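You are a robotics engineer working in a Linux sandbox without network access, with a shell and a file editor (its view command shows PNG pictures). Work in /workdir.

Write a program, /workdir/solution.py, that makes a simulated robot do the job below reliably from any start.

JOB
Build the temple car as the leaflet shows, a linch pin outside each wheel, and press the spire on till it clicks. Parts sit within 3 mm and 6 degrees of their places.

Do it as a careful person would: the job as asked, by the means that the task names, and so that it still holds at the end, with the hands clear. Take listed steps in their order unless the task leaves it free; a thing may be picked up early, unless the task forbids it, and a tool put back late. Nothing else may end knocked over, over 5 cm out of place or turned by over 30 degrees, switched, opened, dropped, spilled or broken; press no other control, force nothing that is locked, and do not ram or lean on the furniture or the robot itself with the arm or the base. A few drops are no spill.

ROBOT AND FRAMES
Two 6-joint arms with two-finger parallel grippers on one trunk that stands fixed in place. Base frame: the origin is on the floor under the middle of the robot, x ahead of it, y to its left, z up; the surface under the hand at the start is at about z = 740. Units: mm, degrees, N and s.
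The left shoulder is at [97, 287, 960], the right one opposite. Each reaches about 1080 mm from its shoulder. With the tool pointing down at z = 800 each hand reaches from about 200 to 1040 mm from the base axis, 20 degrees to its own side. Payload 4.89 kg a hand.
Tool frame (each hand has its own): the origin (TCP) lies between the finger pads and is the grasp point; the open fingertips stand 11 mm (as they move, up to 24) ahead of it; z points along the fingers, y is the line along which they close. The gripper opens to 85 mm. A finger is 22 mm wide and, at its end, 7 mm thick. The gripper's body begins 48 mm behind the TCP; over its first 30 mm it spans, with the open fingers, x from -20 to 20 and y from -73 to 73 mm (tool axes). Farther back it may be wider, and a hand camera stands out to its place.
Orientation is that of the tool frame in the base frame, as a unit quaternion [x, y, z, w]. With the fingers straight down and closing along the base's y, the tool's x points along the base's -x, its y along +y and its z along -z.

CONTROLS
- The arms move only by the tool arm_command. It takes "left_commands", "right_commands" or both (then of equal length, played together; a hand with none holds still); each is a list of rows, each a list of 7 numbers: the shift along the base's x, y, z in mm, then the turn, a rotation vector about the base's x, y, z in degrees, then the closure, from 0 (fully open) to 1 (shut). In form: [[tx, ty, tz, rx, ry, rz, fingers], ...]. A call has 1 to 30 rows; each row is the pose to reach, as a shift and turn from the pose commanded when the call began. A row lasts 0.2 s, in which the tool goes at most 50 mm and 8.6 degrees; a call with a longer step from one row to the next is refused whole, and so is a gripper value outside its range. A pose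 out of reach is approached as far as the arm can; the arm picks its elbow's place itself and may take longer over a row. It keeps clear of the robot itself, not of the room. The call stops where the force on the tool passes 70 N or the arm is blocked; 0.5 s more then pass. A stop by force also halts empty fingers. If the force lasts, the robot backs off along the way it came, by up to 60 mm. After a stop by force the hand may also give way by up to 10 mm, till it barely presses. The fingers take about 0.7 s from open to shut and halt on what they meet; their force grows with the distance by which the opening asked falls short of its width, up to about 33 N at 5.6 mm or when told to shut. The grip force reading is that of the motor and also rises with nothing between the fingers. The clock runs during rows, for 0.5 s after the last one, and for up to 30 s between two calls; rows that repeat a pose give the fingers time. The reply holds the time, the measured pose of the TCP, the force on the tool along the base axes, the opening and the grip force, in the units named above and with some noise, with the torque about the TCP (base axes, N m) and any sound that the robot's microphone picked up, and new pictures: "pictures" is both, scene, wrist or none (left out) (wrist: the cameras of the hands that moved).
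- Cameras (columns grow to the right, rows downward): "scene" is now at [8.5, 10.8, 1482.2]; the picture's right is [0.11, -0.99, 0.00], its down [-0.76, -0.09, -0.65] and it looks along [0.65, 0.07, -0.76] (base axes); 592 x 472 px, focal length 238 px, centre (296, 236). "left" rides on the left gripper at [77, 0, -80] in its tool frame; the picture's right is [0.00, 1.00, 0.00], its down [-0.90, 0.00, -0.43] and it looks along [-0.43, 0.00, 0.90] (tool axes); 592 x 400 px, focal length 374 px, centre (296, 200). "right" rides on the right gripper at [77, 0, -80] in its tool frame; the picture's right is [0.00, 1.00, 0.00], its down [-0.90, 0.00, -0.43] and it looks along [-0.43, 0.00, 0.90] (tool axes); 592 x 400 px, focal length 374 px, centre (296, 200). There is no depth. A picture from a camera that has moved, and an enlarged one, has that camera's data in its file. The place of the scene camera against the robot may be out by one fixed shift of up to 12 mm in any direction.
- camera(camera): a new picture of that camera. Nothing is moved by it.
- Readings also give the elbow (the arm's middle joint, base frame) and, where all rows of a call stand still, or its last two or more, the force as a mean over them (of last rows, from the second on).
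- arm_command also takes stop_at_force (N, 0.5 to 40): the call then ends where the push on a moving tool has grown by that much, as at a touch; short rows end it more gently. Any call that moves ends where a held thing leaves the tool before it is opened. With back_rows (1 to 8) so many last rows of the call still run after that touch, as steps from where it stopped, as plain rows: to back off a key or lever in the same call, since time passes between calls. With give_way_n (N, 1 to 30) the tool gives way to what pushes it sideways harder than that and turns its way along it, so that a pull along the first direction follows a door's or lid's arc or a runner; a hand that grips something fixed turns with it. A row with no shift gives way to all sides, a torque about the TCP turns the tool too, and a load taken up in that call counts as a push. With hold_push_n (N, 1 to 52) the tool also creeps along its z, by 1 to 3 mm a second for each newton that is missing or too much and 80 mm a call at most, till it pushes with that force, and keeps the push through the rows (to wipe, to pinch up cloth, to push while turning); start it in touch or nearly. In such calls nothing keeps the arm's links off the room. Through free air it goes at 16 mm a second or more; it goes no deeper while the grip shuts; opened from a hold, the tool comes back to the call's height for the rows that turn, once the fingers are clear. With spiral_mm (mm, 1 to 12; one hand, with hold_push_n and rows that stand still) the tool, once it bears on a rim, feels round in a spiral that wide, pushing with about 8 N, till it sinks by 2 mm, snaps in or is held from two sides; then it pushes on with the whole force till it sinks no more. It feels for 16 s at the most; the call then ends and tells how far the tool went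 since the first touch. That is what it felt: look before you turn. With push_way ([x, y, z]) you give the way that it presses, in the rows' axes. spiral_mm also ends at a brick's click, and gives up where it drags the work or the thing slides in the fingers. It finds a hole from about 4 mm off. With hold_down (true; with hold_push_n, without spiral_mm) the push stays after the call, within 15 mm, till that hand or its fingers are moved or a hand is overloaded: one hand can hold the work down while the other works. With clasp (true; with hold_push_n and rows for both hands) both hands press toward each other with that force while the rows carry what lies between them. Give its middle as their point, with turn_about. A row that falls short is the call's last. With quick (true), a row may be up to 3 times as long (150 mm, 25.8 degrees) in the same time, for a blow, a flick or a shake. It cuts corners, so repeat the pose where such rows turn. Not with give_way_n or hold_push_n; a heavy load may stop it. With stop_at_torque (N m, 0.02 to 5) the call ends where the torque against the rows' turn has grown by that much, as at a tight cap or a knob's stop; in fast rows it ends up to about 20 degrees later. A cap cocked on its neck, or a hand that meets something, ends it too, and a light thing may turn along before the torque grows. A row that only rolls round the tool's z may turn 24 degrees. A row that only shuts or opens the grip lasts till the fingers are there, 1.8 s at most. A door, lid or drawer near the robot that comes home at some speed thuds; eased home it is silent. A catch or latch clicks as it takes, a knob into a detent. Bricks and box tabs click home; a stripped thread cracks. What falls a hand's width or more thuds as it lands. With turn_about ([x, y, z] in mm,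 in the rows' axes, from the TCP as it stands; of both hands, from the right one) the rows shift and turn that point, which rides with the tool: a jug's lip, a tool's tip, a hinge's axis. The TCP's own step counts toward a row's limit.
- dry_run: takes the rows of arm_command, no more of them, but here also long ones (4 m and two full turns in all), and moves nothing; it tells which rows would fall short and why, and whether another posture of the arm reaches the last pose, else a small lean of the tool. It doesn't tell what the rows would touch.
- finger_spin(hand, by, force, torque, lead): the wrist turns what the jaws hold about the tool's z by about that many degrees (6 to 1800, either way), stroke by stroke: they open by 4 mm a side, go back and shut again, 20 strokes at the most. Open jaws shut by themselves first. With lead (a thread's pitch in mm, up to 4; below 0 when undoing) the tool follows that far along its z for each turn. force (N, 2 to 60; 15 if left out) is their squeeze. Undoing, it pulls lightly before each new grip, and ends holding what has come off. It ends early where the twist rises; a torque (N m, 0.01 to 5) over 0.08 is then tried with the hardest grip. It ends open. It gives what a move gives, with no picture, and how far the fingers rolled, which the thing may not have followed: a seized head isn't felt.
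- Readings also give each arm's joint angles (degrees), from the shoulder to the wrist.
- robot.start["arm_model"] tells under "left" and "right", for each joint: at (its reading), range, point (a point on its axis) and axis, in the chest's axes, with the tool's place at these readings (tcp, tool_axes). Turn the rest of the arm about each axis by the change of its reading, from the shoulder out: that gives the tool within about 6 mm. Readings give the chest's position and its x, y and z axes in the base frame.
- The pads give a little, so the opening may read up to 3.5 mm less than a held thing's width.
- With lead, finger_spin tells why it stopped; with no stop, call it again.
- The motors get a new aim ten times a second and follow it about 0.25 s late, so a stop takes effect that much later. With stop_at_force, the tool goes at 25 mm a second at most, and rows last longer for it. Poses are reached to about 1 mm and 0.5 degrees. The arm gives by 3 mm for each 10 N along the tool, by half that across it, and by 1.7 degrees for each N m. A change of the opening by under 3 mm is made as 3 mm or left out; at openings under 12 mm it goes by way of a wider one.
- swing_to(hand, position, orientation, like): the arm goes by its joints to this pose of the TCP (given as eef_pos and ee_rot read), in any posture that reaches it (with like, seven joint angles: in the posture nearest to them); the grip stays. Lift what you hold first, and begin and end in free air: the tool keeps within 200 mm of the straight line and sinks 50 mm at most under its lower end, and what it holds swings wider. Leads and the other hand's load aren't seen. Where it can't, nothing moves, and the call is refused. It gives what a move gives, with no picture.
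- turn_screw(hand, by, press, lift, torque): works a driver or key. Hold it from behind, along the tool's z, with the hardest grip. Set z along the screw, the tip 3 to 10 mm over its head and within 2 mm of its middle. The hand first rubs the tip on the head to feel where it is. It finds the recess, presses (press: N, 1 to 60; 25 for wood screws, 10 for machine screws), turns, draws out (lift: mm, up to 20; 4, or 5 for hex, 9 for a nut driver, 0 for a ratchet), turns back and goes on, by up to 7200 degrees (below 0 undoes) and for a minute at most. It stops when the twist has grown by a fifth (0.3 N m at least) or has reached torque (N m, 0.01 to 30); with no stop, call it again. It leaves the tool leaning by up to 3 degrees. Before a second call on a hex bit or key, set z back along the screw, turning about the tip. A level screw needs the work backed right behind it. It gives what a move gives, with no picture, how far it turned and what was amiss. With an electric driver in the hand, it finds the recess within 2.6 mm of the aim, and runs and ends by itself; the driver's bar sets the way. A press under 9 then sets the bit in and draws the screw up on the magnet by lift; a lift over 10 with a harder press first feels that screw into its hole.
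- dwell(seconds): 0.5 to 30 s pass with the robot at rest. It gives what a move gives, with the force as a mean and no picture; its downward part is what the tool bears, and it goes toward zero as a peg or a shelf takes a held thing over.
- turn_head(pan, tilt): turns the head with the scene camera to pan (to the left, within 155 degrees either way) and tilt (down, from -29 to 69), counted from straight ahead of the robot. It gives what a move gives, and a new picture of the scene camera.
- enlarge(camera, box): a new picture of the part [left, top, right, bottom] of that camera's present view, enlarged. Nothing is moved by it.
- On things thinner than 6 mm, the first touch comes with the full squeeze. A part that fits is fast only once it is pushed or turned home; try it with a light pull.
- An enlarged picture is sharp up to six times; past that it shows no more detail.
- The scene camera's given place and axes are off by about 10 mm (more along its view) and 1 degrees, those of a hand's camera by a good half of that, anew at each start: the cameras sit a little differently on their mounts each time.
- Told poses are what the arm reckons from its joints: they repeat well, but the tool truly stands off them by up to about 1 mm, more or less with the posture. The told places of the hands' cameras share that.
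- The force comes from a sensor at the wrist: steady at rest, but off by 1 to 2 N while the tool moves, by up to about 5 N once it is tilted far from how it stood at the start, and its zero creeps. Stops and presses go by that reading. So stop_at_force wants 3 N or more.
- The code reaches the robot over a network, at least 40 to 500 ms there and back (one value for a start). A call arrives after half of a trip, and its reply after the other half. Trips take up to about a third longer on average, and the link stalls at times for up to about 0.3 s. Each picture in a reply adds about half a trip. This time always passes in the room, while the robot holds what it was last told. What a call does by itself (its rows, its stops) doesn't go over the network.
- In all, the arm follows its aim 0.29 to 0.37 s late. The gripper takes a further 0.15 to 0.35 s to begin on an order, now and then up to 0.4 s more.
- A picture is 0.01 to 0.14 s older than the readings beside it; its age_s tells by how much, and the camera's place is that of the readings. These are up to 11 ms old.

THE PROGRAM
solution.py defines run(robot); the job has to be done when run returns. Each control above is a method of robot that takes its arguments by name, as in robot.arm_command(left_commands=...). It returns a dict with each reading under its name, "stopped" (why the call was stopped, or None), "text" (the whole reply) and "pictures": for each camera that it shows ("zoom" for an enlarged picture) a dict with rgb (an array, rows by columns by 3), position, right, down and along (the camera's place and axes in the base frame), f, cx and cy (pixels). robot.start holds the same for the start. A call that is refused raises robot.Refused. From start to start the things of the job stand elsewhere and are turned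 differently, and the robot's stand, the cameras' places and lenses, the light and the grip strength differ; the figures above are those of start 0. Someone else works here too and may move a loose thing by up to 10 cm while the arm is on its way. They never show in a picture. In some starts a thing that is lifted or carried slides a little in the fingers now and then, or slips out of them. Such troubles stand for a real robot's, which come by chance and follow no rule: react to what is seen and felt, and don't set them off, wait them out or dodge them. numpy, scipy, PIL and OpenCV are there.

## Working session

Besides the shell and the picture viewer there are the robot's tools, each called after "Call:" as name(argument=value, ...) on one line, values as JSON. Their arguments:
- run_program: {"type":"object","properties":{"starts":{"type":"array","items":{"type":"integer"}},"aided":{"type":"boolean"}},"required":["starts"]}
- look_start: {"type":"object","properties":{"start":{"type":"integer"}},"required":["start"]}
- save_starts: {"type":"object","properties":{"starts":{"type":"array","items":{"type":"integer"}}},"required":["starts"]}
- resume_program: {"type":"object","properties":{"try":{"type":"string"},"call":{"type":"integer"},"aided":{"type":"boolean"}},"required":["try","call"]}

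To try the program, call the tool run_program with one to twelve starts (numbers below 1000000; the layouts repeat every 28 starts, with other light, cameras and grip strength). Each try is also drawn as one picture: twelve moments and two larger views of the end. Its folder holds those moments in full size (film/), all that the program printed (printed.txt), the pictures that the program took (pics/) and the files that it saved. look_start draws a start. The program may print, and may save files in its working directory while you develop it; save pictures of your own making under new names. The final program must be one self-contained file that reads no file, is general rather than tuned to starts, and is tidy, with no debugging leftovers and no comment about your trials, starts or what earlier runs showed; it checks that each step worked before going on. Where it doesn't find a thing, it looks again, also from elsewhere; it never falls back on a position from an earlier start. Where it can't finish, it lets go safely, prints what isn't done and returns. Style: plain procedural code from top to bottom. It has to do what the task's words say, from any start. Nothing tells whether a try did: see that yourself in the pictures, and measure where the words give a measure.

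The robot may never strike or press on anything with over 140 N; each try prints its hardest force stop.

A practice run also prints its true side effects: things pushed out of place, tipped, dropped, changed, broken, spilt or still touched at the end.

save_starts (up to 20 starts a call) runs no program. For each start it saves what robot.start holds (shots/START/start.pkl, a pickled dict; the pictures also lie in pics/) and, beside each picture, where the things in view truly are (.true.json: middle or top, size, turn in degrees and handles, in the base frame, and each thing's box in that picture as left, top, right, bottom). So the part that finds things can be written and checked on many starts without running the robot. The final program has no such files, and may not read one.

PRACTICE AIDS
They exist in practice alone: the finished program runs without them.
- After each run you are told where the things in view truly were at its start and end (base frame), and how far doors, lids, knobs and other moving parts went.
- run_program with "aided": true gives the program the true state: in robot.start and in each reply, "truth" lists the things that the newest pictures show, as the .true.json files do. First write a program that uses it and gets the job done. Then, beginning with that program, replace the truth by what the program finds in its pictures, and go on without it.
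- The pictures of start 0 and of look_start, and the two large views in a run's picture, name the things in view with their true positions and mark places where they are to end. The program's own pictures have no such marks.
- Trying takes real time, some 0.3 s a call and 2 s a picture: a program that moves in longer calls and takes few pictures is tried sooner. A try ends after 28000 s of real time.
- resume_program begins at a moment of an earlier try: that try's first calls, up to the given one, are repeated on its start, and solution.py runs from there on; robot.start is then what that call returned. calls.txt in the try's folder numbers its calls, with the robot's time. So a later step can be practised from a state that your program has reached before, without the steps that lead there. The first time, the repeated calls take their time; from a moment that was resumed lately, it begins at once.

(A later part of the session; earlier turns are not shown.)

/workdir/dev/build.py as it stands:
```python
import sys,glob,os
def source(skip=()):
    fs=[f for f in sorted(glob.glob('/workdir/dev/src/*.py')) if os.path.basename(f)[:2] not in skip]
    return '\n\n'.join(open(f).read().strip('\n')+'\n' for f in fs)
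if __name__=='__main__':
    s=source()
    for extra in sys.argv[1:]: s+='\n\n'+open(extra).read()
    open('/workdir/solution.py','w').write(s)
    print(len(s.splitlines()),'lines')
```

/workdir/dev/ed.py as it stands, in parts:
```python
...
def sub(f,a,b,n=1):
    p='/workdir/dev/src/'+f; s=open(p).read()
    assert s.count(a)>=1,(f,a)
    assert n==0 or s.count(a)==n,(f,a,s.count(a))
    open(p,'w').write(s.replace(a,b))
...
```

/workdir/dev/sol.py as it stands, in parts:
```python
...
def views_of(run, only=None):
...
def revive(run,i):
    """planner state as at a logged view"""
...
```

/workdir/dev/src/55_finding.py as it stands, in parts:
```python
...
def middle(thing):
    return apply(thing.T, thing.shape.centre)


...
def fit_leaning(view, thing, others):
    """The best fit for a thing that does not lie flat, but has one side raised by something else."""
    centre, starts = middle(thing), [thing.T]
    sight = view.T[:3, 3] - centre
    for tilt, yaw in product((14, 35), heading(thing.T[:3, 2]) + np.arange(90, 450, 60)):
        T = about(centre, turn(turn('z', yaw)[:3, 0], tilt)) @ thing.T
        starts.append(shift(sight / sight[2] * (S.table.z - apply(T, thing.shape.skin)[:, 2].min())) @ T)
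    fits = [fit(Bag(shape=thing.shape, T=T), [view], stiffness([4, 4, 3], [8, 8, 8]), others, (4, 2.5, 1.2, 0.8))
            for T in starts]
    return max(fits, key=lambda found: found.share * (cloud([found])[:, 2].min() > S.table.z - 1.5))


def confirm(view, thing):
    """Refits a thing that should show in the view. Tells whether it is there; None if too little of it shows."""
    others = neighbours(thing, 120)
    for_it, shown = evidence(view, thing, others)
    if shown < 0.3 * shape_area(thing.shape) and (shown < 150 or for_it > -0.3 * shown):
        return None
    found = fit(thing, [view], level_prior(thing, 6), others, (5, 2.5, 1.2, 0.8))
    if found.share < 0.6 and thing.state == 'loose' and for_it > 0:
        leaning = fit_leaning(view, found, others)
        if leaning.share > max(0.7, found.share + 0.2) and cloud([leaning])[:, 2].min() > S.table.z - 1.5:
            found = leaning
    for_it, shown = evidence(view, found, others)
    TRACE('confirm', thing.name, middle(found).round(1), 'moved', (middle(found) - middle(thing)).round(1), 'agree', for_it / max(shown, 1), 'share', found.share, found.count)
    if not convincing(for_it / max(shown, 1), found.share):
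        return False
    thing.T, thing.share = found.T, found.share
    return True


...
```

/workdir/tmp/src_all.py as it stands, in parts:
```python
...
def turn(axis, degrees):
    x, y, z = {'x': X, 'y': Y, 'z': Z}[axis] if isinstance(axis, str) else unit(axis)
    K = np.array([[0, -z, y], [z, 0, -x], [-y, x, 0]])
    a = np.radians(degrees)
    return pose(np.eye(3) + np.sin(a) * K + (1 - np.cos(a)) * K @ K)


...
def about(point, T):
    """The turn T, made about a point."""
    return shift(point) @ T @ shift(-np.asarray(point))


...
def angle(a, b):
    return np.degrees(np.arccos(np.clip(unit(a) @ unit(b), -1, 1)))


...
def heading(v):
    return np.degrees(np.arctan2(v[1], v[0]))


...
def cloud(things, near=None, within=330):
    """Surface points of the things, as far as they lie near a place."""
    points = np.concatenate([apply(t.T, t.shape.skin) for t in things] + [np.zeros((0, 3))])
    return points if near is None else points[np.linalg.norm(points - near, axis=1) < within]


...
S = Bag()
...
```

```bash
cd /workdir; cat dev/src/70_handling.py
```

```text
# ---------------------------------------------------------------- picking up, putting down, handing over

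HOVER = 85.0
LEANS = (0, 15, -15, 28, -28)


def obstacles(near, without=()):
    """The things around a place, their surface points, and which thing each point belongs to."""
    things = [t for t in S.things if t not in without and t.state != 'held']
    clouds = [cloud([t], near, 330 if t.name == 'leaflet' or t.T[2, 3] > S.table.z + 60 else 230) for t in things]
    return Bag(things=things, points=np.concatenate(clouds),
               owner=np.repeat(np.arange(len(things)), [len(c) for c in clouds]))


def assess(hand, poses, blocks, around, least=1.5):
    """What it costs to use the room of these blocks at the first pose, and the loose things in the way; or None."""
    arms = [solve_arm(hand, T) for T in poses]
    if not all(reaches(hand, T) for T in poses) or abs(arms[0].joints[5] - arms[-1].joints[5]) > 90:
        return None
    gaps = block_gaps(blocks, apply(inverse(poses[0]), around.points))
    in_way = [around.things[k] for k in np.unique(around.owner[gaps < least])]
    if any(t.state != 'loose' for t in in_way) or arm_gap(hand, poses[0], around.points[::5]) < 12:
        return None
    spare = min(np.minimum(arm.joints - JOINT_LOW, JOINT_HIGH - arm.joints).min() for arm in arms)
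    twist = abs(arms[0].joints[5] - solve_arm(hand, S.aim[hand]).joints[5])
    gap, stretch = gaps.min(initial=40), ramp(arms[0].joints[2], 60, 15)
    return Bag(hand=hand, T=poses[0], in_way=in_way, gap=gap,
               cost=10 * len(in_way) + 12 / (1 + max(least, gap)) + 3 / (1 + spare) + stretch + twist / 250)


def spins_for(T, tool_z, rolls=(0,), step=15):
    """Turns about a part's z: all round for a tool along that axis, else those that bring the fingers down."""
    if abs(tool_z[2]) > 0.5:
        return [(spin, 0) for spin in range(0, 360, step)]
    return [(heading(-T[2, :3]) - heading(tool_z) + roll, roll) for roll in rolls]


def nominal_hold(name, lean=0):
    """How a part sits in the fingers for mounting."""
    held = GRIPS[name][0]
    return inverse(contact(held, lean) @ shift(0, 0, held.depth - fingertip(held.width)))


def opening_for(width, slack=11):
    return min(FULL_OPENING, max(width + slack, 13))


def free_pushes(thing, length):
    """The level shifts of this length along which a thing stays clear of the others, each with the gap at its end."""
    own, around = thinned(cloud([thing]), 3), obstacles(middle(thing), [thing]).points
    low = cKDTree(np.r_[around[around[:, 2] < own[:, 2].max() + 2], [-1e4 * Z]])

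    def gap(points, most):
        return min(most, low.query(points, distance_upper_bound=most)[0].min())

    least = gap(own, 3) - 1.2
    for course in range(0, 360, 15):
        push = length * turn('z', course)[:3, 0]
        if all(gap(own + share * push, 3) > least for share in (0.15, 0.4, 0.7, 1)):
            yield push, gap(own[::5] + push, 40)


def way_out(thing):
    """How a thing has to be drawn along the table before it can be lifted past the car; None if there is no way."""
    above, own = cKDTree(cloud(car_parts())[:, :2]), thinned(cloud([thing]) * (1, 1, 0), 2)[:, :2]

    def gap(push):
        return above.query(own + push[:2], distance_upper_bound=20)[0].min()

    if footing(thing) > S.table.z or gap(np.zeros(3)) > 1.5:
        return np.zeros(3)
    for length in (12, 25, 45):
        pushes = [push for push, _ in free_pushes(thing, length) if gap(push) > 4]
        if pushes:
            return max(pushes, key=gap)
    return None


def grasps(thing, hand, uses, leans=(0,)):
    """Workable ways for a hand to pick a thing up with a grip of these uses, the best first."""
    around, draw, found = obstacles(middle(thing), [thing]), way_out(thing), []
    for lean in [] if draw is None else leans:
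        if any(option.cost < 3 + abs(lean) / 7 for option in found):
            break
        step = 15 if not lean else 90 if thing.name == 'canopy' else 30
        for T in [thing.T, thing.T @ turn('x', 180)][:1 + (thing.name == 'wheel')]:
            for held in [g for g in GRIPS[thing.name] if g.use in uses]:
                for spin, roll in spins_for(T, held.frame[:3, 2], (0, 12, -12, 25, -25), step):
                    C = T @ turn('z', spin) @ contact(held, lean)
                    option = angle(C[:3, 2], -Z) < held.slant and grasp_at(thing, hand, held, C, around, draw)
                    if option:
                        option.hold, option.lean = inverse(option.T) @ T, lean
                        hidden = apply(option.hold, thing.shape.centre)[0] < -8
                        option.cost += abs(lean) / 7 + abs(roll) / 12 + 1.5 * (held.use == 'spare') + 0.5 * hidden
                        option.cost += 1.5 * sum(distance(option.T, F) < 15 and turned(option.T, F) < 50
                                                 for F in S.failed_grasps)
                        found.append(option)
    return sorted(found, key=lambda option: option.cost)


def grasp_at(thing, hand, held, C, around, draw):
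    """The grasp at a contact frame, as deep and as wide open as the table and the neighbours allow."""
    if not reaches(hand, C @ shift(0, 0, held.depth - fingertip(held.width)), -3):
        return None
    best, floor = None, footing(thing)
    for slack in (11, 7):
        opening = opening_for(held.width, slack)
        fingers = finger_blocks(held.width + 2.5, opening)
        corners = block_corners(hand_blocks(held.width + 2.5, opening))
        for less in np.arange(0, max(held.depth - 2.4, 0.1), 0.5):
            T = C @ shift(0, 0, held.depth - less - fingertip(held.width))
            if apply(T, corners)[:, 2].min() > floor + 1.4 \
                    and block_gap(fingers, apply(inverse(T) @ thing.T, thing.shape.skin)) > 0.2:
                blocks = swept(hand_blocks(held.width, opening), -HOVER * Z)
                option = assess(hand, [T, T @ shift(0, 0, -HOVER)], swept(blocks, draw @ T[:3, :3]), around)
                if option and (best is None or option.cost + 0.6 < best.cost):
                    best = option
                    best.cost += 0.2 * less + 0.6 * (slack < 11)
                    best.thing, best.grip, best.opening, best.draw = thing, held, opening, draw
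                if option or floor == S.table.z:
                    break
        if best and best.gap > 6:
            break
    return best


def holds(hand):
    """Whether the fingers are still on the thing that they took."""
    return S.held[hand] is not None and abs(width_of(hand) + 1 - S.held[hand].width) < 3.5


def require_hold(hand):
    if not holds(hand):
        raise Trouble('the %s has slipped out of the fingers' % S.held[hand].name)


def check_load(hand, eye=None):
    """Measures how the held thing sits in the fingers, with their own camera or the other one. False if it is amiss."""
    thing, eye = S.held[hand], eye or hand
    require_hold(hand)
    corners = block_corners(load_blocks(thing.hold, thing.shape) + (-9, -5, -5, 9, 5, 12, 0))
    view = look(eye, apply(tool(hand), corners))
    require_hold(hand)
    if eye != hand:
        view.fingers.append(fingers_at(hand, tool(hand)))
    frame, others = view.tool if eye == hand else tool(hand), [t for t in S.things if t is not thing]
    thing.T = frame @ thing.hold
    if len(visible_edges(view, thing, others).points) < 35:
        return True
    down = -frame[2, :3] * (1, 0, 1)
    prior = stiffness([0.7 + 2 * abs(down[0]), 0.5 + (eye != hand), 2.5], [0.5, 2, 2], frame[:3, :3])
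    best = fit(thing, [view], prior, others, (4, 2, 1, 0.6))
    slides = [(shift(far * way), 0.7, 0.55) for far in (5, 10, 16) for way in [down, Z][:1 + int(down[2] < 0.9)]]
    slides += [(about(18 * Z, turn('y', a)), 0.4, 0.65) for a in (10, -10, 22, -22)]
    slides += [(shift(far * X), 0.4, 0.65) for far in (5, -5)]
    for slide, poor, needed in slides:
        if best.share < poor:
            rival = fit(Bag(shape=thing.shape, T=frame @ slide @ thing.hold), [view], prior, others, (4, 2, 1, 0.6))
            if rival.share > max(needed, best.share + 0.12) and rival.share * rival.count > best.share * best.count:
                best = rival
    TRACE('load', hand, eye, thing.name, 'share', best.share, best.count, 'moved', (middle(best) - middle(thing)) @ frame[:3, :3], np.degrees(rotation_vector(best.T @ inverse(thing.T))) @ frame[:3, :3], 'w', width_of(hand))
    slid = np.linalg.norm(middle(best) - middle(thing)) > 2.2
    sure = 0 if slid or eye != hand else thing.sure
    if best.share > max(0.33, sure - 0.18):
        thing.T, thing.hold, thing.sure = best.T, inverse(frame) @ best.T, max(best.share, sure)
    return best.share > 0.33


def close_on(hand, thing, hold, width):
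    """Shuts the fingers on a thing; on a wide one at first only a little, so that a miss wedges nothing."""
    least = width - 8 if width > 20 else 0
    set_fingers(hand, least)
    felt = width_of(hand)
    if abs(felt + 1 - width) > 3.5:
        set_fingers(hand, opening_for(max(felt, width)))
        if felt < least + 1 and thing.state == 'loose' and thing.tries > 1:
            lose(thing)
        raise Trouble('the fingers shut to %.0f mm on the %s' % (felt, thing.name))
    thing.state, thing.hold, thing.width, thing.sure = 'held', hold, felt + 1, 0
    S.held[hand], S.opening[hand] = thing, 0.0


def let_go(hand, state, slack=9, rise=60):
    """Opens the fingers and draws them back."""
    thing, S.held[hand] = S.held[hand], None
    thing.state = state
    set_fingers(hand, opening_for(width_of(hand), slack))
    glide(hand, S.aim[hand] @ shift(0, 0, -rise), 12, 1)


def pick(option):
    """Goes to a thing, looks at it again and picks it up. Tells whether it was still as planned."""
    hand, thing = option.hand, option.thing
    for _ in range(3):
        travel(hand, option.T @ shift(0, 0, -HOVER), option.opening)
        look_below(hand, middle(thing))
        options = [o for o in grasps(thing, hand, (option.grip.use,), (option.lean,)) if not o.in_way]
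        if not options or thing not in S.things:
            return False
        hover = option.T
        option = min(options, key=lambda o: o.cost + turned(o.T, hover) / 30)
        if distance(option.T, hover) < 15 and turned(option.T, hover) < 17:
            break
    TRACE('pick', hand, thing.name, middle(thing).round(1), option.grip.use, 'gap', option.gap, 'open', option.opening, 'yaw', heading(option.T[:3, 0]), 'slant', angle(option.T[:3, 2], -Z))
    thing.tries += 1
    S.failed_grasps.append(option.T)
    S.opening[hand] = option.opening
    if feel(hand, [option.T @ shift(0, 0, -55), option.T], 5) and distance(tool(hand), option.T) > 2:
        raise Trouble('the fingers met something on the way to the %s' % thing.name)
    close_on(hand, thing, option.hold, option.grip.width)
    if option.draw.any():
        feel(hand, [shift(option.draw + 0.5 * Z) @ S.aim[hand]], 6, 3)
    for _ in range(2):
        glide(hand, raised(hand, S.aim[hand], S.aim[hand][2, 3] + 40), 8)
        if check_load(hand):
            S.failed_grasps.pop()
            return True
    raise Trouble('the %s is not seen in the fingers' % thing.name)


def free_places(thing, radius, hand, also_for):
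    """Places on the table with room around them, outside the car's site and in reach; the best first."""
    grid = np.stack(np.meshgrid(np.arange(400, 950, 15.0), np.arange(-620, 621, 20.0), [S.table.z]), -1).reshape(-1, 3)
    grid = grid[on_table(grid, radius + 25)]
    heights = {h: (130, 20) if h == also_for else (130,) for h in HANDS}
    able = {h: np.array([all(reaches(h, shift(place + z * Z) @ downward(180), 8) for z in heights[h])
                         for place in grid]) for h in HANDS}
    taken = thinned(cloud([t for t in S.things if t is not thing]) * (1, 1, 0))
    space = cKDTree(taken[:, :2]).query(grid[:, :2])[0] - radius
    clear = cKDTree(site_points()[:, :2]).query(grid[:, :2])[0] - radius
    cost = np.linalg.norm(grid - middle(thing), axis=1) / 150 + 4 * ramp(space, 45, 10) + ramp(clear, 40, 10)
    cost += 2 * ~on_table(grid, 90)
    cost += 0.7 * sum(np.linalg.norm((grid - used)[:, :2], axis=1) < 40 for used in S.used_places)
    if also_for:
        cost += ~able[also_for] * np.linalg.norm(grid - shoulder(also_for), axis=1) / 25
    return [grid[k] for k in np.argsort(cost) if able[hand][k] and space[k] > 10 and clear[k] > 5]


def rest_tilt(name, T):
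    """Of the tilts at which a thing rests as it should, the one nearest to that of T."""
    now = angle(T[:3, 2], Z)
    return min([tilt for tilt, _ in RESTS[name]] + [180] * (name == 'wheel'), key=lambda tilt: abs(tilt - now))


def come_to_rest(name, T):
    """The pose in which a thing that is let go on the table at T comes to rest."""
    tilt = rest_tilt(name, T)
    return resting(name, tilt, heading(T[:3, 2] if tilt % 180 else T[:3, 0]), apply(T, SHAPES[name].centre), S.table.z)


def usable(name, T, hands):
    """Whether one of the hands could take a thing for mounting after it was let go at T."""
    rested = new_thing(name, come_to_rest(name, T))
    return any(not o.in_way for hand in hands for o in grasps(rested, hand, ('mount', 'give'))[:1])


def set_down_pose(hand, also_for):
    """A pose for the held thing at a free place: at rest, or else so that it topples to rest."""
    thing = S.held[hand]
    hands = hand_blocks(thing.width - 1, opening_for(thing.width))
    margins = np.repeat([1] * 8 + [10] * (len(hands) - 8), 8)
    postures = []
    for lean in np.arange(-60, 61, 1.5):
        R = downward(0, lean) @ shift(-apply(thing.hold, thing.shape.centre))
        skin = apply(R @ thing.hold, thing.shape.skin)
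        lowest = min(skin[:, 2].min(), (apply(R, block_corners(hands))[:, 2] - margins).min())
        miss = abs(angle((R @ thing.hold)[:3, 2], Z) - rest_tilt(thing.name, R @ thing.hold))
        postures.append(Bag(R=shift(0, 0, -lowest) @ R, lean=lean, radius=np.hypot(*skin.T[:2]).max(),
                            cost=miss + (skin[:, 2].min() - lowest) / 2 + abs(lean - 1) / 10))
    for limit in (60, 45, 0):
        posture, found = min((p for p in postures if abs(p.lean) <= limit), key=lambda p: p.cost), []
        for place in free_places(thing, posture.radius, hand, also_for)[:400]:
            if any(np.linalg.norm((T[:3, 3] - place)[:2]) < 35 for T in found):
                continue
            around = obstacles(place)
            poses = [shift(place) @ turn('z', yaw) @ posture.R for yaw in range(0, 360, 30)]
            options = [assess(hand, [T, T @ shift(0, 0, -HOVER)], swept(hands, -HOVER * Z), around, 6) for T in poses]
            for option in sorted((o for o in options if o and not o.in_way), key=lambda o: o.cost)[:4:3]:
                found.append(option.T @ thing.hold)
                if usable(thing.name, found[-1], [also_for] if also_for else HANDS):
                    return found[-1]
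            if len(found) > 40:
                break
        if found:
            return found[0]
    raise Trouble('there is no free place for the %s' % thing.name)


def put_down(hand, also_for=None):
    """Sets the held thing down at a free place, if need be one that another hand reaches too."""
    thing = S.held[hand]
    place = set_down_pose(hand, also_for)
    TRACE('put down', thing.name, place[:3, 3])
    travel(hand, shift(0, 0, 45) @ place @ inverse(thing.hold))
    check_load(hand)
    T = place @ inverse(thing.hold)
    if not feel(hand, [shift(0, 0, 5) @ T], 4):
        feel(hand, [shift(0, 0, -0.5) @ T], 3, 2)
    require_hold(hand)
    thing.T = come_to_rest(thing.name, thing.T)
    S.used_places.append(middle(thing))
    let_go(hand, 'loose')
    look_below(hand, middle(thing), 60)


def shove_from(thing, hand, R, push, around):
    """The shut fingers, with axes R, set down behind a thing so that they can push it this way; or None."""
    own, way = thinned(cloud([thing]), 2.5), unit(push)
    fingers, descent = finger_blocks(0), swept(hand_blocks(0), -HOVER * Z)
    height = footing(thing) + 2.5 - apply(R, block_corners(fingers))[:, 2].min()
    steps = np.outer(np.linspace(0, 1, 5), push @ R[:3, :3])
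    blocks = np.concatenate([descent] + [hand_blocks(0) + np.r_[step, step, 0] for step in steps])
    for aside in (0, 7, -7, 13, -13):
        T = shift(*(middle(thing) + aside * np.cross(Z, way) - apply(R, fingertip(0) * Z))[:2], height) @ R
        if reaches(hand, T) and block_gap(fingers, apply(inverse(T), own)) == 0:
            while block_gap(descent, apply(inverse(T), own)) < 3:
                T = shift(-2 * way) @ T
            option = assess(hand, [T, T @ shift(0, 0, -HOVER), shift(push) @ T], blocks, around)
            if option:
                option.cost += abs(aside) / 6
                option.thing, option.push = thing, push
                return option
    return None


def best_shove(thing):
    """The best way to push a thing further into the open, away from the car, or into reach; or None."""
    around, centre, plans, best = obstacles(middle(thing), [thing]), middle(thing), [], None
    off_car = (centre - middle(S.body)) * (1, 1, 0)
    for (push, gap), hand in product(free_pushes(thing, 43), HANDS):
        if not on_table(centre + push, 25):
            continue
        out = (centre - shoulder(hand)) * (1, 1, 0)
        gain = gap / 8 - push @ unit(out) / 6 * (np.linalg.norm(out) > 860)
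        gain += push @ unit(off_car) / 10 * (np.linalg.norm(off_car) < 200)
        plans += [(slant / 15 - gain, hand, R, push) for slant in (0, 25, 42) for yaw in range(0, 360, 90)
                  for R in [outward(hand, centre, slant) @ downward(heading(push) + yaw)]
                  if reaches(hand, shift(centre - push / 3) @ R @ shift(0, 0, -fingertip(0)))]
    for cost, hand, R, push in sorted(plans, key=lambda plan: plan[0])[thing.tries % 3::3]:
        if best and cost + 2.5 > best.cost:
            break
        option = shove_from(thing, hand, R, push, around)
        if option and (best is None or option.cost + cost < best.cost):
            best = option
            best.cost += cost
    return best


def shove(option):
    hand, thing = option.hand, option.thing
    travel(hand, option.T @ shift(0, 0, -HOVER), 30)
    planned, car = middle(thing), S.body.T
    look_below(hand, planned)
    if thing not in S.things or np.linalg.norm(middle(thing) - planned) > 1.5 or distance(S.body.T, car) > 1.5:
        return
    TRACE('shove', hand, thing.name, planned, option.push)
    thing.tries += 1
    set_fingers(hand, 0)
    if not feel(hand, [option.T], 5):
        feel(hand, [shift(option.push) @ option.T], 6)
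    travelled = (tool(hand) - option.T)[:3, 3] * (1, 1, 0)
    feel(hand, [shift(-0.08 * option.push) @ S.aim[hand]], 8)
    glide(hand, S.aim[hand] @ shift(0, 0, -HOVER), 12, 1)
    set_fingers(hand, 50)
    thing.T = shift(travelled) @ thing.T
    look_below(hand, middle(thing))


def move_aside(thing, also_for=None, depth=0):
    """Takes a thing to a free place with any grip, or shoves it; but first moves what is in the way of that."""
    options = [o for hand in HANDS for o in grasps(thing, hand, ('mount', 'give', 'spare'), LEANS)[:1]]
    if not options or thing.tries % 4 == 3:
        options = [o for o in [best_shove(thing)] if o] or options
    TRACE('move aside', thing.name, middle(thing).round(), len(options))
    if not options or depth > 2 or thing.tries % 6 == 5:
        thing.tries, thing.stuck, S.ready = thing.tries + 1, footing(thing) == S.table.z, False
        raise Trouble('the %s cannot be got at where it lies' % thing.name)
    option = min(options, key=lambda o: o.cost - 6 * (o.hand == also_for))
    if option.in_way:
        move_aside(min(option.in_way, key=lambda t: t.tries), None, depth + 1)
    elif hasattr(option, 'push'):
        shove(option)
    elif pick(option):
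        put_down(option.hand, also_for)


def meeting_places():
    """Places between the hands for passing a thing on; first the low ones, well off the car and the table's edge."""
    car = cKDTree(cloud([S.body])[::9, :2])

    def cost(p):
        return (p[2] / 40 + abs(p[1]) / 200 + abs(p[0] - 600) / 200
                + 2 * ramp(car.query(p[:2])[0], 70, 20) + 1.5 * (not on_table(p, 110)))

    places = [np.array([x, y, S.table.z + z])
              for z in (70, 100, 135, 180, 240) for x in range(460, 800, 55) for y in range(-270, 271, 60)]
    return sorted((p for p in places if on_table(p, 50)), key=cost)


def plan_meeting(giver):
    """The poses of both hands in which the other one can take the held thing by its mounting grip."""
    thing, taker = S.held[giver], other(giver)
    held = GRIPS[thing.name][0]
    opening = opening_for(held.width, 14)
    giving = swept(hand_blocks(thing.width - 1, opening_for(thing.width)), -50 * Z)
    taking = swept(hand_blocks(held.width, opening), -60 * Z)
    giver_skin = skin_points(Bag(lathes=[], blocks=giving), 3)
    across = heading(apply(inverse(thing.hold), Y) - inverse(thing.hold)[:3, 3])
    pairs = []
    for flip in [np.eye(4), turn('x', 180)][:1 + (thing.name == 'wheel')]:
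        for spin in range(0, 360, 90):
            part = thing.hold @ turn('z', across + spin) @ flip
            depths = [part @ inverse(nominal_hold(thing.name)) @ shift(0, 0, -less) for less in (0, 1, 2, 3)]
            gaps = [min(3, block_gap(taking, apply(inverse(M), giver_skin))) for M in depths]
            if max(gaps) > 1.5:
                M = depths[np.argmax(gaps)]
                pairs.append((M, inverse(M) @ part))
    points = thinned(cloud([t for t in S.things if t is not thing]), 10)
    for place in meeting_places():
        found = []
        for M, hold in pairs:
            down, over = unit(Z + M[:3, 2]), unit(Z - M[:3, 2])
            for yaw in (0, 25, -25):
                level = np.c_[-side(giver) * Y, -Z, side(giver) * X]
                G = pose(turn('z', yaw)[:3, :3] @ level @ np.c_[over, down, np.cross(over, down)].T)
                G = shift(place - apply(G @ thing.hold, thing.shape.centre)) @ G
                poses = [(giver, G, giving), (taker, G @ M, taking)]
                if all(reaches(h, P, 8) for h, T, _ in poses for P in (T, T @ shift(0, 0, -60))) \
                        and all(room(h, T, blocks, points) > 22 for h, T, blocks in poses):
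                    twist = abs(solve_arm(taker, G @ M).joints[5]) / 200
                    found.append(Bag(giver=G, taker=G @ M, hold=hold, opening=opening, cost=abs(yaw) / 25 + twist))
        if found:
            return min(found, key=lambda meeting: meeting.cost)
    raise Trouble('there is no room to hand the %s over' % thing.name)


def hand_over(giver):
    """Turns the held thing for mounting, by passing it to the other hand."""
    thing, taker = S.held[giver], other(giver)
    meeting = plan_meeting(giver)
    TRACE('meeting', giver, meeting.giver[:3, 3].round(), meeting.giver[:3, 0], meeting.taker[:3, 0])
    relative = inverse(meeting.giver @ thing.hold) @ meeting.taker
    travel(giver, meeting.giver)
    check_load(giver)
    travel(taker, thing.T @ relative @ shift(0, 0, -60), meeting.opening, alone=False)
    check_load(giver, taker)
    goal = thing.T @ relative
    if feel(taker, [goal @ shift(0, 0, -35), goal], 5) and distance(tool(taker), goal) > 2.5:
        raise Trouble('the hands met while handing the %s over' % thing.name)
    close_on(taker, thing, meeting.hold, GRIPS[thing.name][0].width)
    let_go(giver, 'held', 11, 50)
    check_load(taker)
```

```bash
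cd /workdir; cat dev/src/80_mounting.py
```

```text
# ---------------------------------------------------------------- mounting the parts

# The offsets at which a part is tried in its place; the car and the grip are looked at again before each group.
HOLE_SEARCH = [[(0, 0)], [(0, 0), *ring(1.5, 0, 2)[0][:, :2]], ring(2.9, 0, 1.5)[0][:, :2]]
WHEEL_SEARCH = [[aside] for aside in ((0, 0), (0, 0), (1.2, 0), (-1.2, 0))]


def seat_of(slot):
    """Where a part belongs; those on the mast follow the canopy as it really sits."""
    canopy = next(s for s in S.slots if s.name == 'canopy')
    if slot.name in ON_MAST and canopy.part:
        return canopy.part.T @ inverse(canopy.seat) @ slot.seat
    return S.body.T @ slot.seat


def placings(hand, slot, hold):
    """All workable ways for a hand to put a part, held like this, into its place; the best first."""
    seat, shape, found = seat_of(slot), SHAPES[slot.name], []
    to_tool, width = inverse(hold), GRIPS[slot.name][0].width
    around = obstacles(seat[:3, 3], named('canopy', 'mounted') if slot.name in ON_MAST else [])
    out = hold[:3, 2] * (slot.stroke + 12)
    hands = hand_blocks(width, opening_for(width, 9))
    blocks = np.r_[swept(hands, out), swept(hands, -60 * Z)]
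    path = np.concatenate([apply(seat @ shift(0, 0, z), shape.skin) for z in np.arange(0, slot.stroke + 13, 9)])
    on_path = [t for t in neighbours(Bag(shape=shape, T=seat), slot.stroke) if t.state in ('loose', 'fixed')
               and cKDTree(path).query(cloud([t]), distance_upper_bound=3.5)[0].min() < 3.5]
    if any(t.state == 'fixed' for t in on_path):
        return []
    for spin, roll in spins_for(seat, to_tool[:3, 2], (0, 10, -10), 90 if slot.name == 'canopy' else 15):
        T = seat @ turn('z', spin) @ to_tool
        option = assess(hand, [T, T @ shift(out), T @ shift(0, 0, -60)], blocks, around, 0.8)
        if option:
            option.in_way = list(dict.fromkeys(option.in_way + on_path))
            option.cost += abs(roll) / 8 + 10 * len(on_path)
            option.slot, option.spin = slot, spin
            found.append(option)
    return sorted(found, key=lambda option: option.cost)


def best_placing(hand, name, hold):
    options = [o for slot in S.slots if slot.name == name and not slot.part for o in placings(hand, slot, hold)[:1]]
    return min(options, key=lambda option: option.cost, default=None)


def fetch(name):
    """Does the next thing that brings a part of this name toward a hand that can mount it."""
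    if not named(name):
        return search(name)
    plans, mounters = [], []
    for lean in (0,) if name in ('wheel', 'pin') else LEANS:
        if plans:
            break
        placing = {hand: best_placing(hand, name, nominal_hold(name, lean)) for hand in HANDS}
        mounters += sorted((hand for hand in HANDS if placing[hand]), key=lambda hand: placing[hand].cost)
        for thing in named(name):
            for hand in HANDS:
                for use, mounter in [('mount', hand), ('give', other(hand))][:1 if lean else 2]:
                    for option in grasps(thing, hand, (use,), (lean,))[:1] if placing[mounter] else []:
                        switch = distance(S.aim[hand], rest_pose(hand)) < 10
                        cost = option.cost + placing[mounter].cost + 2 * (thing.tries - thing.share)
                        plans.append((cost + 3 * (use == 'give') + 0.5 * switch, option, placing[mounter]))
    if not mounters:
        S.ready = False
        raise Trouble('no hand can get at the place of the %s' % name)
    if not plans:
        thing = min(named(name), key=lambda t: (t.tries + (t.share < 0.6), middle(t)[0]))
        direct = abs(thing.T[2, 2]) < 0.7 if name == 'wheel' else thing.T[2, 2] > 0.7
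        return move_aside(thing, mounters[0] if direct else other(mounters[0]))
    _, option, place = min(plans, key=lambda plan: plan[0])
    in_way = option.in_way + [t for t in place.in_way if t is not option.thing]
    if in_way:
        return move_aside(in_way[0])
    if pick(option) and option.grip.use == 'give':
        hand_over(option.hand)


def follow_up(views, name, near=None, within=150):
    """Looks closely, from three sides, where the views show stray colours of a part, till one is found."""
    count, half = len(S.things), SHAPES[name].radius + 30
    for place in suspects(views, name, near, within)[:3]:
        TRACE('suspect', name, place.round())
        box = place + block_corners(block((-half, half), (-half, half), (0, half), PLAIN)[None])
        close = [look(hand, box) for hand in go_around(place + 15 * Z, 260)]
        discover(close, [name], place, 60)
        if len(S.things) == count:
            discover_perched(close, name, place)
        if len(S.things) > count:
            return


def search_car(name):
    """Looks whether a part has dropped into one of its places, onto the car or close beside it."""
    views = views_of_car()
    for slot in [slot for slot in S.slots if slot.name == name and not slot.part]:
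        slot.part = new_thing(name, seat_of(slot))
        if short_of(name) and locate(views, slot):
            slot.part.state, slot.felt = 'mounted', False
            S.things.append(slot.part)
        else:
            slot.part = None
    if short_of(name):
        discover(views, [name], middle(S.body), 200)
    if short_of(name):
        follow_up(views, name, middle(S.body), 200)


def search_near(thing):
    """Looks for a thing around the place where it was last known."""
    name, place, views, known = thing.name, np.r_[middle(thing)[:2], S.table.z + 15], [], list(S.things)
    for far, within in ((300, 150), (430, 300)):
        if short_of(name):
            views.append(view_of(nearer_hand(place), place, far))
            review(views[-1], place, within)
            S.things = [t for t in S.things if t in known or t.name != name or t.share > 0.5]
    if short_of(name) and np.linalg.norm((place - middle(S.body))[:2]) < 150:
        search_car(name)
    if short_of(name):
        follow_up(views, name, place, 200)
    if short_of(name):
        search(name)


def search(name):
    """Looks for a part that is not on the list: over the whole table, then all round the car."""
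    views = survey()
    if short_of(name):
        follow_up(views, name)
    if short_of(name):
        search_car(name)
    if short_of(name) and not named(name):
        raise Trouble('no %s is to be seen on the table' % name)


def sight_car(hand, T):
    """Looks at the car past the held part, with the tool's axes as at T."""
    R, thing, best = pose(T[:3, :3]), S.held[hand], None
    target = (named('canopy', 'mounted') + [S.body])[0]
    blocks, points = blocks_of(hand), thinned(surroundings(hand))
    lens = Bag(**vars(S.lens[hand]))
    for far in (230, 290, 360):
        for aside, up in ((0, 0.25), (0.42, 0.15), (-0.42, 0.15), (0.3, 0.3), (-0.3, 0.3)):
            P = shift(apply(target.T, (0, 0, 50)) - apply(R @ CAMERA, np.array([aside, -up, 1]) * far)) @ R
            if reaches(hand, P, 2) and room(hand, P, blocks, points) > 25:
                lens.T, lens.fingers = P @ CAMERA, [fingers_at(hand, P)]
                others = [t for t in car_parts() if t is not target]
                edges = visible_edges(lens, target, others + [Bag(shape=thing.shape, T=P @ thing.hold)])
                score = len(edges.points) / far * (1 - abs(aside) / 3)
                if best is None or score > best[0]:
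                    best = score, P
    if best is not None:
        travel(hand, best[1])
    view = look(hand) if best is not None else view_of(hand, middle(S.body), 300)
    keep_track(hand, view)
    return view


def replan(option):
    """The placing nearest to a planned one that suits how the part now sits in the fingers."""
    options = [o for o in placings(option.hand, option.slot, S.held[option.hand].hold) if not o.in_way]
    return min(options, key=lambda o: o.cost + turned(o.T, option.T) / 30, default=None)


def standing_out(slot, thing):
    return apply(inverse(seat_of(slot)), thing.T[:3, 3])[2]


def insert(option, aside):
    """Feeds the held part into its place, set off by `aside`. Tells whether it went in; if not, it backs out."""
    hand, slot = option.hand, option.slot
    thing, rest = S.held[hand], force_on(hand)

    def at(out):
        return seat_of(slot) @ shift(*(slot.relief + aside), out) @ turn('z', option.spin) @ inverse(thing.hold)

    stops = [at(slot.stroke + 6), at(slot.stroke + 2)]
    if slot.name == 'wheel':
        # The car slides away sooner than a force stop acts, so the push is read at rest, part of the way in.
        met = feel(hand, stops + [at(slot.stroke - 14)], 4)
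        push = (force_on(hand) - rest) @ seat_of(slot)[:3, :3]
        slot.relief = slot.relief + np.clip(0.35 * push[:2], -1, 1)
        TRACE('wheel stage', met, push)
        if not met and push[2] < 1.6:
            feel(hand, [at(slot.stroke - 16), at(0)], 4)
    else:
        feel(hand, stops + [at(4 if slot.name == 'green tier' else 0)], 4, 3 if slot.stroke < 30 else 5)
    TRACE('insert', slot.name, aside, 'out', standing_out(slot, thing), 'at', apply(inverse(seat_of(slot)), thing.T[:3, 3])[:2], 'F', force_on(hand) - rest)
    if standing_out(slot, thing) < slot.stroke - (24 if slot.name == 'wheel' else 5) or not holds(hand):
        thing.seat, slot.part, slot.felt = inverse(S.body.T) @ thing.T, thing, holds(hand)
        let_go(hand, 'mounted', 9, 75)
        return True
    glide(hand, at(slot.stroke + 8), 5)
    return False


def locate(views, slot):
    """Fits the part of a place to views. Tells whether it is there; None if too little of it shows."""
    thing, seat = slot.part, seat_of(slot)
    others = [t for t in S.things if t is not thing]
    spin = turn('z', heading((inverse(seat) @ thing.T)[:3, 0]))
    guided = stiffness([0.6, 0.6, 4], [1, 1, 2], seat[:3, :3]), (3, 1.5, 0.8)
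    askew = stiffness([4, 4, 6], [10, 10, 5], seat[:3, :3]), (8, 5, 3, 1.5, 0.8)
    trials = [(out, guided) for out in (0, *np.arange(standing_out(slot, thing), 3, -6), *np.arange(6, slot.stroke, 6))]
    best = None
    for out, (prior, stages) in trials + [(slot.stroke - less, askew) for less in (0, 9)]:
        found = fit(Bag(shape=thing.shape, T=seat @ shift(0, 0, out) @ spin), views, prior, others, stages)
        for_it, shown = sum((evidence(view, found, others) for view in views), np.zeros(2))
        if out == 0 and (shown < 60 or found.count < 12):
            return None
        agreement, aside = for_it / max(shown, 60), np.hypot(*apply(inverse(seat), found.T[:3, 3])[:2])
        found.score = found.share + agreement
        if prior is askew[0]:
            there = found.share > 0.7 and agreement > 0.4 and aside < 10
        else:
            there = aside < 3 and (convincing(agreement, found.share) or agreement > 0.1 and found.share > 0.75)
        if there and (best is None or found.score > best.score + 0.15):
            best = found
        if best and best.score > 1.25:
            break
    TRACE('seated', slot.name, S.slots.index(slot), best and 'share %.2f n %d score %.2f at %s tilt %.1f' % (best.share, best.count, best.score, apply(inverse(seat), best.T[:3, 3]), angle(best.T[:3, 2], seat[:3, 2])))
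    if best:
        thing.T, thing.seat, slot.seen = best.T, inverse(S.body.T) @ best.T, True
    return best is not None


def views_of_car():
    """Slanting views of the car from sides far apart, each set right by the body that it shows."""
    top, views = max(middle(t)[2] for t in car_parts()), []
    for hand in go_around(np.r_[S.body.T[:2, 3], (S.table.z + top) / 2], 230 + 0.7 * (top - S.table.z)):
        view, before = look(hand), S.body.T
        if keep_track(hand, view):
            if views and distance(S.body.T, before) < 4:
                view.T = before @ inverse(S.body.T) @ view.T
                place_body(before)
            views.append(view)
    return views


def regrip(slot):
    """Takes a part that is on the car in the fingers again. Gives the placing that seats it; None if they cannot."""
    thing, seat = slot.part, seat_of(slot)
    out, width = standing_out(slot, thing), GRIPS[slot.name][0].width
    thing.state = 'held'
    options = [(o.cost + abs(lean) / 7, o) for hand, lean in product(HANDS, LEANS)
               for o in placings(hand, slot, nominal_hold(slot.name, lean))[:1] if not o.in_way]
    thing.state = 'mounted'
    if not options:
        return None
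    option = min(options, key=lambda pair: pair[0])[1]
    hand, T = option.hand, shift(out * seat[:3, 2]) @ option.T
    if barely_in(slot):
        T = shift(thing.T[:3, 3]) @ swing(seat[:3, 2], thing.T[:3, 2]) @ shift(-seat[:3, 3]) @ option.T
    TRACE('regrip', slot.name, out)
    travel(hand, T @ shift(0, 0, -60), opening_for(width, 9))
    if feel(hand, [T], 5):
        glide(hand, S.aim[hand] @ shift(0, 0, -60), 12, 1)
        return None
    close_on(hand, thing, inverse(T) @ thing.T, width)
    return option


def barely_in(slot):
    return standing_out(slot, slot.part) > 0.6 * slot.stroke


def take_off(slot):
    """Draws a part out of its place and sets it down on the table."""
    way = (slot.stroke + 12 - standing_out(slot, slot.part)) * seat_of(slot)[:3, 2]
    option = regrip(slot)
    if not option:
        raise Trouble('the %s cannot be taken off again' % slot.name)
    slot.part = None
    S.inspected.clear()
    feel(option.hand, [shift(way) @ S.aim[option.hand]], 10, 3)
    put_down(option.hand)


def reseat(slot):
    """Takes a part that stands out of its place in the fingers again and pushes it home."""
    thing, option = slot.part, regrip(slot)
    if option:
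        feel(option.hand, [option.T], 4 if slot.name == 'wheel' else 12, 3)
        thing.seat = inverse(S.body.T) @ thing.T
        let_go(option.hand, 'mounted', 9, 75)


def sits_well(slot):
    leeway = 2.5 if slot.name == 'wheel' else 2.8
    return standing_out(slot, slot.part) < leeway and angle(slot.part.T[:3, 2], seat_of(slot)[:3, 2]) < 5.5


def look_closely(slot):
    """Looks at one place from nearby, from several sides if need be. Tells whether its part shows there."""
    outside = heading(S.body.T[:3, :3] @ (slot.seat[:3, 3] + 1e-3 * X))
    for yaw in outside + np.array([-30, 30, -75, 75]):
        hands = sorted(HANDS, key=lambda h: -distance(S.aim[h], rest_pose(h)))
        spots = [(hand, vantage(hand, middle(slot.part), yaw, far, -15)) for far in (220, 300) for hand in hands]
        hand, T = next((pair for pair in spots if pair[1] is not None), spots[0])
        if T is not None:
            travel(hand, T, FULL_OPENING)
            poses = [seat_of(slot) @ shift(0, 0, out) for out in (-5, slot.stroke)]
            points = np.concatenate([apply(P, slot.part.shape.skin) for P in poses])
            if keep_track(hand, look(hand)) and locate([look(hand, points)], slot):
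                return True
    return False


def lies_elsewhere(name):
    """Whether more parts of a name lie about than there are free places for."""
    survey()
    if count_over(name) < 1:
        views = views_of_car()
        discover(views, [name], middle(S.body), 200)
        if count_over(name) < 1:
            follow_up(views, name, middle(S.body), 200)
    return count_over(name) > 0


def require_part(slot):
    """Looks closely at a place, and frees it if its part is not there."""
    slot.seen = look_closely(slot)
    if not slot.seen and (not slot.felt or lies_elsewhere(slot.name)):
        lose(slot.part)
        slot.part = None
        raise Trouble('the %s is not in its place' % slot.name)


def settle(slot):
    """Sees to a doubtful place: a part that stands out is pushed home, or taken off if it is barely in."""
    for last in (False, False, True):
        require_part(slot)
        if last or not slot.seen or sits_well(slot):
            return
        if barely_in(slot):
            take_off(slot)
            raise Trouble('the %s was barely in its place' % slot.name)
        reseat(slot)


def inspect(slots):
    """Looks at these places from several sides, and sees to the doubtful ones."""
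    views = views_of_car()
    for slot in [slot for slot in slots if locate(views, slot) is False or not sits_well(slot)]:
        settle(slot)


def mount(hand):
    """Puts the held part into a free place of its kind, feeling round for the hole, and checks that it sits there."""
    thing, falls = S.held[hand], S.falls
    option = best_placing(hand, thing.name, thing.hold)
    for slot in S.slots:
        slot.relief = np.zeros(2)
    for asides in WHEEL_SEARCH if thing.name == 'wheel' else HOLE_SEARCH:
        if option and not option.in_way:
            review(sight_car(hand, option.T), option.T[:3, 3], 90)
            option = replan(option)
        if option and not option.in_way:
            TRACE('mount', hand, thing.name, S.slots.index(option.slot), 'gap', option.gap, 'yaw', heading(option.T[:3, 0]))
            travel(hand, shift((option.slot.stroke + 12) * seat_of(option.slot)[:3, 2]) @ option.T)
            check_load(hand)
            option = replan(option)
        if not option or option.in_way:
            return put_down(hand, other(hand))
        if any(insert(option, aside) for aside in asides):
            view = look(hand)
            if not (keep_track(hand, view) and locate([view], option.slot) and sits_well(option.slot)):
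                settle(option.slot)
            return
        if S.falls > falls:
            raise Trouble('something fell as the %s was put in' % thing.name)
    raise Trouble('the %s does not go into its place' % thing.name)


def press_spire():
    """Presses on the spire's tip with one of the shut fingers, harder and harder till it clicks."""
    slot = S.slots[-1]
    tip = seat_of(slot)[:3, 3] + (SHAPES['spire'].skin[:, 2].max() + 2) * Z
    around = obstacles(tip, [slot.part])
    options = [assess(hand, [T, shift(0, 0, 50) @ T], hand_blocks(0), around) for hand in HANDS
               for yaw in range(0, 360, 30) for T in [shift(tip) @ downward(yaw) @ shift(0, 3.5, -fingertip(0))]]
    options = [o for o in options if o]
    if not options:
        raise Trouble('no hand can get over the spire')
    option = min(options, key=lambda o: o.cost + distance(o.T, S.aim[o.hand]) / 200)
    hand = option.hand
    travel(hand, shift(0, 0, 30) @ option.T, 0)
    if feel(hand, [shift(0, 0, 8) @ option.T, shift(0, 0, -6) @ option.T], 4, 2.5):
        for force in (15, 24, 33, 42, 52, 52):
            if not S.clicked:
                play({hand: [S.aim[hand]] * 8}, 0, hold_push_n=force)
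                TRACE('press', force, tool(hand)[2, 3] - option.T[2, 3], force_on(hand), S.clicked)
    glide(hand, shift(0, 0, 80) @ S.aim[hand], 8)
    if not S.clicked:
        raise Trouble('the spire has not clicked')
```

```bash
cd /workdir/dev; export OMP_NUM_THREADS=1; cat > /tmp/a.py <<'EOF'
from ed import *
sub('55_finding.py', """    for tilt, yaw in product((14, 35), heading(thing.T[:3, 2]) + np.arange(90, 450, 60)):
        T = about(centre, turn(turn('z', yaw)[:3, 0], tilt)) @ thing.T
""", """    for yaw in heading(thing.T[:3, 2]) + np.arange(90, 450, 60):
        T = about(centre, turn(turn('z', yaw)[:3, 0], 14)) @ thing.T
""")
sub('55_finding.py', """        if leaning.share > max(0.7, found.share + 0.2) and cloud([leaning])[:, 2].min() > S.table.z - 1.5:
            found = leaning
""", """        better = leaning.share > max(0.7, found.share + 0.2) and leaning.count > 0.6 * found.count
        if better and cloud([leaning])[:, 2].min() > S.table.z - 1.5:
            found = leaning
""")
EOF
cat ed.py; python3 - < /tmp/a.py; sed -n 328,360p src/55_finding.py; ls /tmp/*.py | head -50; grep -n "green" ../runs/030_start121/log.txt | head -30
```

```text
import re,sys
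def sub(f,a,b,n=1):
    p='/workdir/dev/src/'+f; s=open(p).read()
    assert s.count(a)>=1,(f,a)
    assert n==0 or s.count(a)==n,(f,a,s.count(a))
    open(p,'w').write(s.replace(a,b))
def fn(f,name,new):
    """replace top-level def `name` by text (may hold several defs; '' deletes)"""
    p='/workdir/dev/src/'+f; s=open(p).read()
    m=re.search(r'^def %s\(.*?(?=^\S|\Z)'%name,s,re.S|re.M); 
    m=re.search(r'^def %s\([^\n]*\n(?:(?:[ \t]+[^\n]*)?\n?)*'%name,s,re.M); assert m,name
    s=s[:m.start()]+(new.strip('\n')+'\n\n\n' if new else '')+s[m.end():]
    open(p,'w').write(s.rstrip('\n')+'\n')

def fit_leaning(view, thing, others):
    """The best fit for a thing that does not lie flat, but has one side raised by something else."""
    centre, starts = middle(thing), [thing.T]
    sight = view.T[:3, 3] - centre
    for yaw in heading(thing.T[:3, 2]) + np.arange(90, 450, 60):
        T = about(centre, turn(turn('z', yaw)[:3, 0], 14)) @ thing.T
        starts.append(shift(sight / sight[2] * (S.table.z - apply(T, thing.shape.skin)[:, 2].min())) @ T)
    fits = [fit(Bag(shape=thing.shape, T=T), [view], stiffness([4, 4, 3], [8, 8, 8]), others, (4, 2.5, 1.2, 0.8))
            for T in starts]
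    return max(fits, key=lambda found: found.share * (cloud([found])[:, 2].min() > S.table.z - 1.5))


def confirm(view, thing):
    """Refits a thing that should show in the view. Tells whether it is there; None if too little of it shows."""
    others = neighbours(thing, 120)
    for_it, shown = evidence(view, thing, others)
    if shown < 0.3 * shape_area(thing.shape) and (shown < 150 or for_it > -0.3 * shown):
        return None
    found = fit(thing, [view], level_prior(thing, 6), others, (5, 2.5, 1.2, 0.8))
    if found.share < 0.6 and thing.state == 'loose' and for_it > 0:
        leaning = fit_leaning(view, found, others)
        better = leaning.share > max(0.7, found.share + 0.2) and leaning.count > 0.6 * found.count
        if better and cloud([leaning])[:, 2].min() > S.table.z - 1.5:
            found = leaning
    for_it, shown = evidence(view, found, others)
    TRACE('confirm', thing.name, middle(found).round(1), 'moved', (middle(found) - middle(thing)).round(1), 'agree', for_it / max(shown, 1), 'share', found.share, found.count)
    if not convincing(for_it / max(shown, 1), found.share):
        return False
    thing.T, thing.share = found.T, found.share
    return True


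/tmp/a.py
/tmp/b.py
/tmp/e1.py
/tmp/e2.py
61: 112.0 c49 v23 green tier 1.0 [ 607. -381.  752.] score 7409 for 13746 of 15667 share 0.95 484
62: 112.0 c49 v23 green tier -1.0 [ 599. -381.  752.] score 4414 for 6371 of 17594 share 0.12 255
63: 112.0 c49 v23 -> green tier
157:  green tier [ 607. -381.  752.] tilt 0 0.95 
279: 406.0 c157 v58 confirm green tier [ 606.7 -380.9  751.7] moved [-0.5 -0.3 -0. ] agree 0.94 share 0.99 186
403: 743.8 c300 v103 confirm green tier [ 607.3 -380.8  751.7] moved [0.6 0.2 0. ] agree 0.88 share 0.96 91
489: 916.4 c379 v130 == step green tier
502: 941.2 c392 v138 == step green tier
503: 950.1 c395 v139 confirm green tier [ 607.4 -380.4  751.7] moved [0.1 0.4 0. ] agree 0.91 share 0.85 254
505: 950.1 c395 v139 pick right green tier [ 607.4 -380.4  751.7] mount gap 40.0 open 63 yaw -150.0 slant 0.0
506: 959.0 c399 v140 load right right green tier share 0.76 228 moved [ 0.6  -0.13 -0.08] [-0.04 -0.05 -0.  ] w 51.2
512: 964.3 c402 v141 == step green tier
517: 968.0 c404 v142 green tier 1.0 [ 616. -265.  752.] score 6320 for 6245 of 6868 share 0.5 229
518: 968.0 c404 v142 green tier -1.0 [ 617. -259.  752.] score 5241 for 4938 of 7730 share 0.46 161
519: 968.0 c404 v142 -> green tier
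532: 971.0 c406 v143 green tier 1.0 [ 617. -265.  752.] score 5792 for 6036 of 6698 share 0.69 225
533: 971.0 c406 v143 green tier -1.0 [ 612. -271.  752.] score 4778 for 4387 of 7482 share 0.22 139
534: 971.0 c406 v143 -> green tier
539: 971.0 c406 v143 == step green tier
540: 971.0 c406 v143 == step green tier
543: 975.4 c408 v144 confirm green tier [ 617.9 -261.1  751.6] moved [ 1.2  4.1 -0. ] agree 0.73 share 0.28 258
549: 975.4 c408 v144 pick right green tier [ 617.9 -261.1  751.6] mount gap 38.12 open 63 yaw -90.0 slant 0.0
551: 981.1 c409 v144 TROUBLE the fingers met something on the way to the green tier 
555: 987.7 c412 v145 == step green tier
558: 992.8 c414 v146 confirm green tier [ 618.4 -260.7  751.6] moved [ 0.6  0.4 -0. ] agree 0.76 share 0.3 254
565: 992.8 c414 v146 pick right green tier [ 618.4 -260.7  751.6] mount gap 37.55 open 63 yaw -90.0 slant 0.0
567: 998.3 c415 v146 TROUBLE the fingers met something on the way to the green tier 
571:1004.6 c418 v147 == step green tier
574:1009.5 c420 v148 confirm green tier [ 618.5 -260.   751.6] moved [ 0.1  0.7 -0. ] agree 0.76 share 0.27 255
581:1009.5 c420 v148 pick right green tier [ 618.5 -260.   751.6] mount gap 36.94 open 63 yaw -90.0 slant 0.0
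```

```bash
cd /workdir/dev; export OMP_NUM_THREADS=1; cat sol.py | head -70; cat > /tmp/a.py <<'EOF'
import sol
from sol import *
import numpy as np
for idx in (144,146,148):
    v = sol.revive('030_start121', idx)
    v = sol.views_of('030_start121',[idx])[0]
    g = [t for t in S.things if t.name=='green tier'][0]
    r = confirm(v, g)
    tr = [t for t in v.truth if 'green' in t['name']]
    print(idx, r, middle(g).round(1), angle(g.T[:3,2], Z).round(1), g.share, tr)
EOF
python3 - < /tmp/a.py 2>&1 | tail -20
```

```text
import build, pickle
exec(compile(build.source(),'/workdir/tmp/src_all.py','exec'))
open('/workdir/tmp/src_all.py','w').write(build.source())
from lg import load, sheet
def overlay(view,things,others=(),match=0,scale=1,crop=None):
    im=np.ascontiguousarray(view.rgb.copy()); off=np.zeros(2)
    if crop is not None:
        px=np.concatenate([project(view,apply(t.T,t.shape.skin)) for t in things]); lo=np.maximum(px.min(0)-8,0).astype(int); hi=np.minimum(px.max(0)+8,im.shape[1::-1]).astype(int)
        if (hi-lo).min()>4: im=im[lo[1]:hi[1],lo[0]:hi[0]]; off=lo
        scale=min(crop[0]/im.shape[1],crop[1]/im.shape[0])
    if scale!=1: im=cv2.resize(im,None,fx=scale,fy=scale,interpolation=cv2.INTER_CUBIC)
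    for t in things:
        e=visible_edges(view,t,[o for o in list(things)+list(others) if o is not t])
        if not len(e.points): continue
        px=project(view,apply(t.T,e.points))
        for p in px: cv2.circle(im,tuple(int(v) for v in ((p-off)*scale-0.5)*16),16,(0,255,255),-1,cv2.LINE_AA,4)
        if match:
            q,w=match_edges(view,e,t.T,match)
            for p,k in zip(q,w):
                if k>0.3: cv2.circle(im,tuple(int(v) for v in ((p-off)*scale-0.5)*16),14,(255,0,255),-1,cv2.LINE_AA,4)
    return im
def classimg(view):
    m=colours_of(view); pal=np.array([[255,0,0],[0,200,0],[255,200,0],[0,120,255],[255,255,255]],np.float32)
    k=m[:5].argmax(0); return (pal[k]*m[:5].max(0)[...,None]).astype(np.uint8)
def views_of(run, only=None):
    out=[]; f=open(f'/workdir/runs/{run}/views.pkl','rb')
    while True:
        try: d=pickle.load(f)
        except Exception: break
        if only is not None and len(out) not in only: out.append(None); continue
        v=Bag(**d)
        for M in (v.T,v.told): u,_,w=np.linalg.svd(M[:3,:3]); M[:3,:3]=u@w
        v.rgb=cv2.imdecode(v.png,1); v.colours=None
        v.fingers=[Bag(shape=finger_shape(round(v.width,1)),T=v.tool)] if v.width is not None else []
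        v.things=[Bag(shape=SHAPES[t['name']],share=0,**t) for t in v.things]
        out.append(v)
    return out
def restore(v): S.table=Bag(**v.table); S.things=list(v.things)
def revive(run,i):
    """planner state as at a logged view"""
    v=views_of(run,[i])[i]; restore(v); S.body=named('body','base')[0]; S.slots=leaflet_steps(); S.site=None; S.failed_grasps=[]; S.used_places=[]; S.lost=[]
    S.aim={h:rest_pose(h) for h in HANDS}; S.held={h:None for h in HANDS}; S.opening={h:85.2 for h in HANDS}; S.readings={}
    for h in HANDS: S.readings.update({h+'_eef_pos':S.aim[h][:3,3],h+'_ee_rot':Rotation.from_matrix(S.aim[h][:3,:3]).as_quat(),h+'_grip_width':85.2})
    for t in S.things:
        t.tries=0; t.stuck=False
        if t.state=='mounted': min((s for s in S.slots if s.name==t.name),key=lambda s:distance(s.seat,t.seat)).part=t
    return v
Traceback (most recent call last):
  File "<stdin>", line 8, in <module>
  File "/workdir/tmp/src_all.py", line 1311, in confirm
    for_it, shown = evidence(view, thing, others)
                    ~~~~~~~~^^^^^^^^^^^^^^^^^^^^^
  File "/workdir/tmp/src_all.py", line 1134, in evidence
    if (middle(thing) - view.T[:3, 3]) @ view.T[:3, 2] < 40:
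                        ^^^^^^
AttributeError: 'NoneType' object has no attribute 'T'
```

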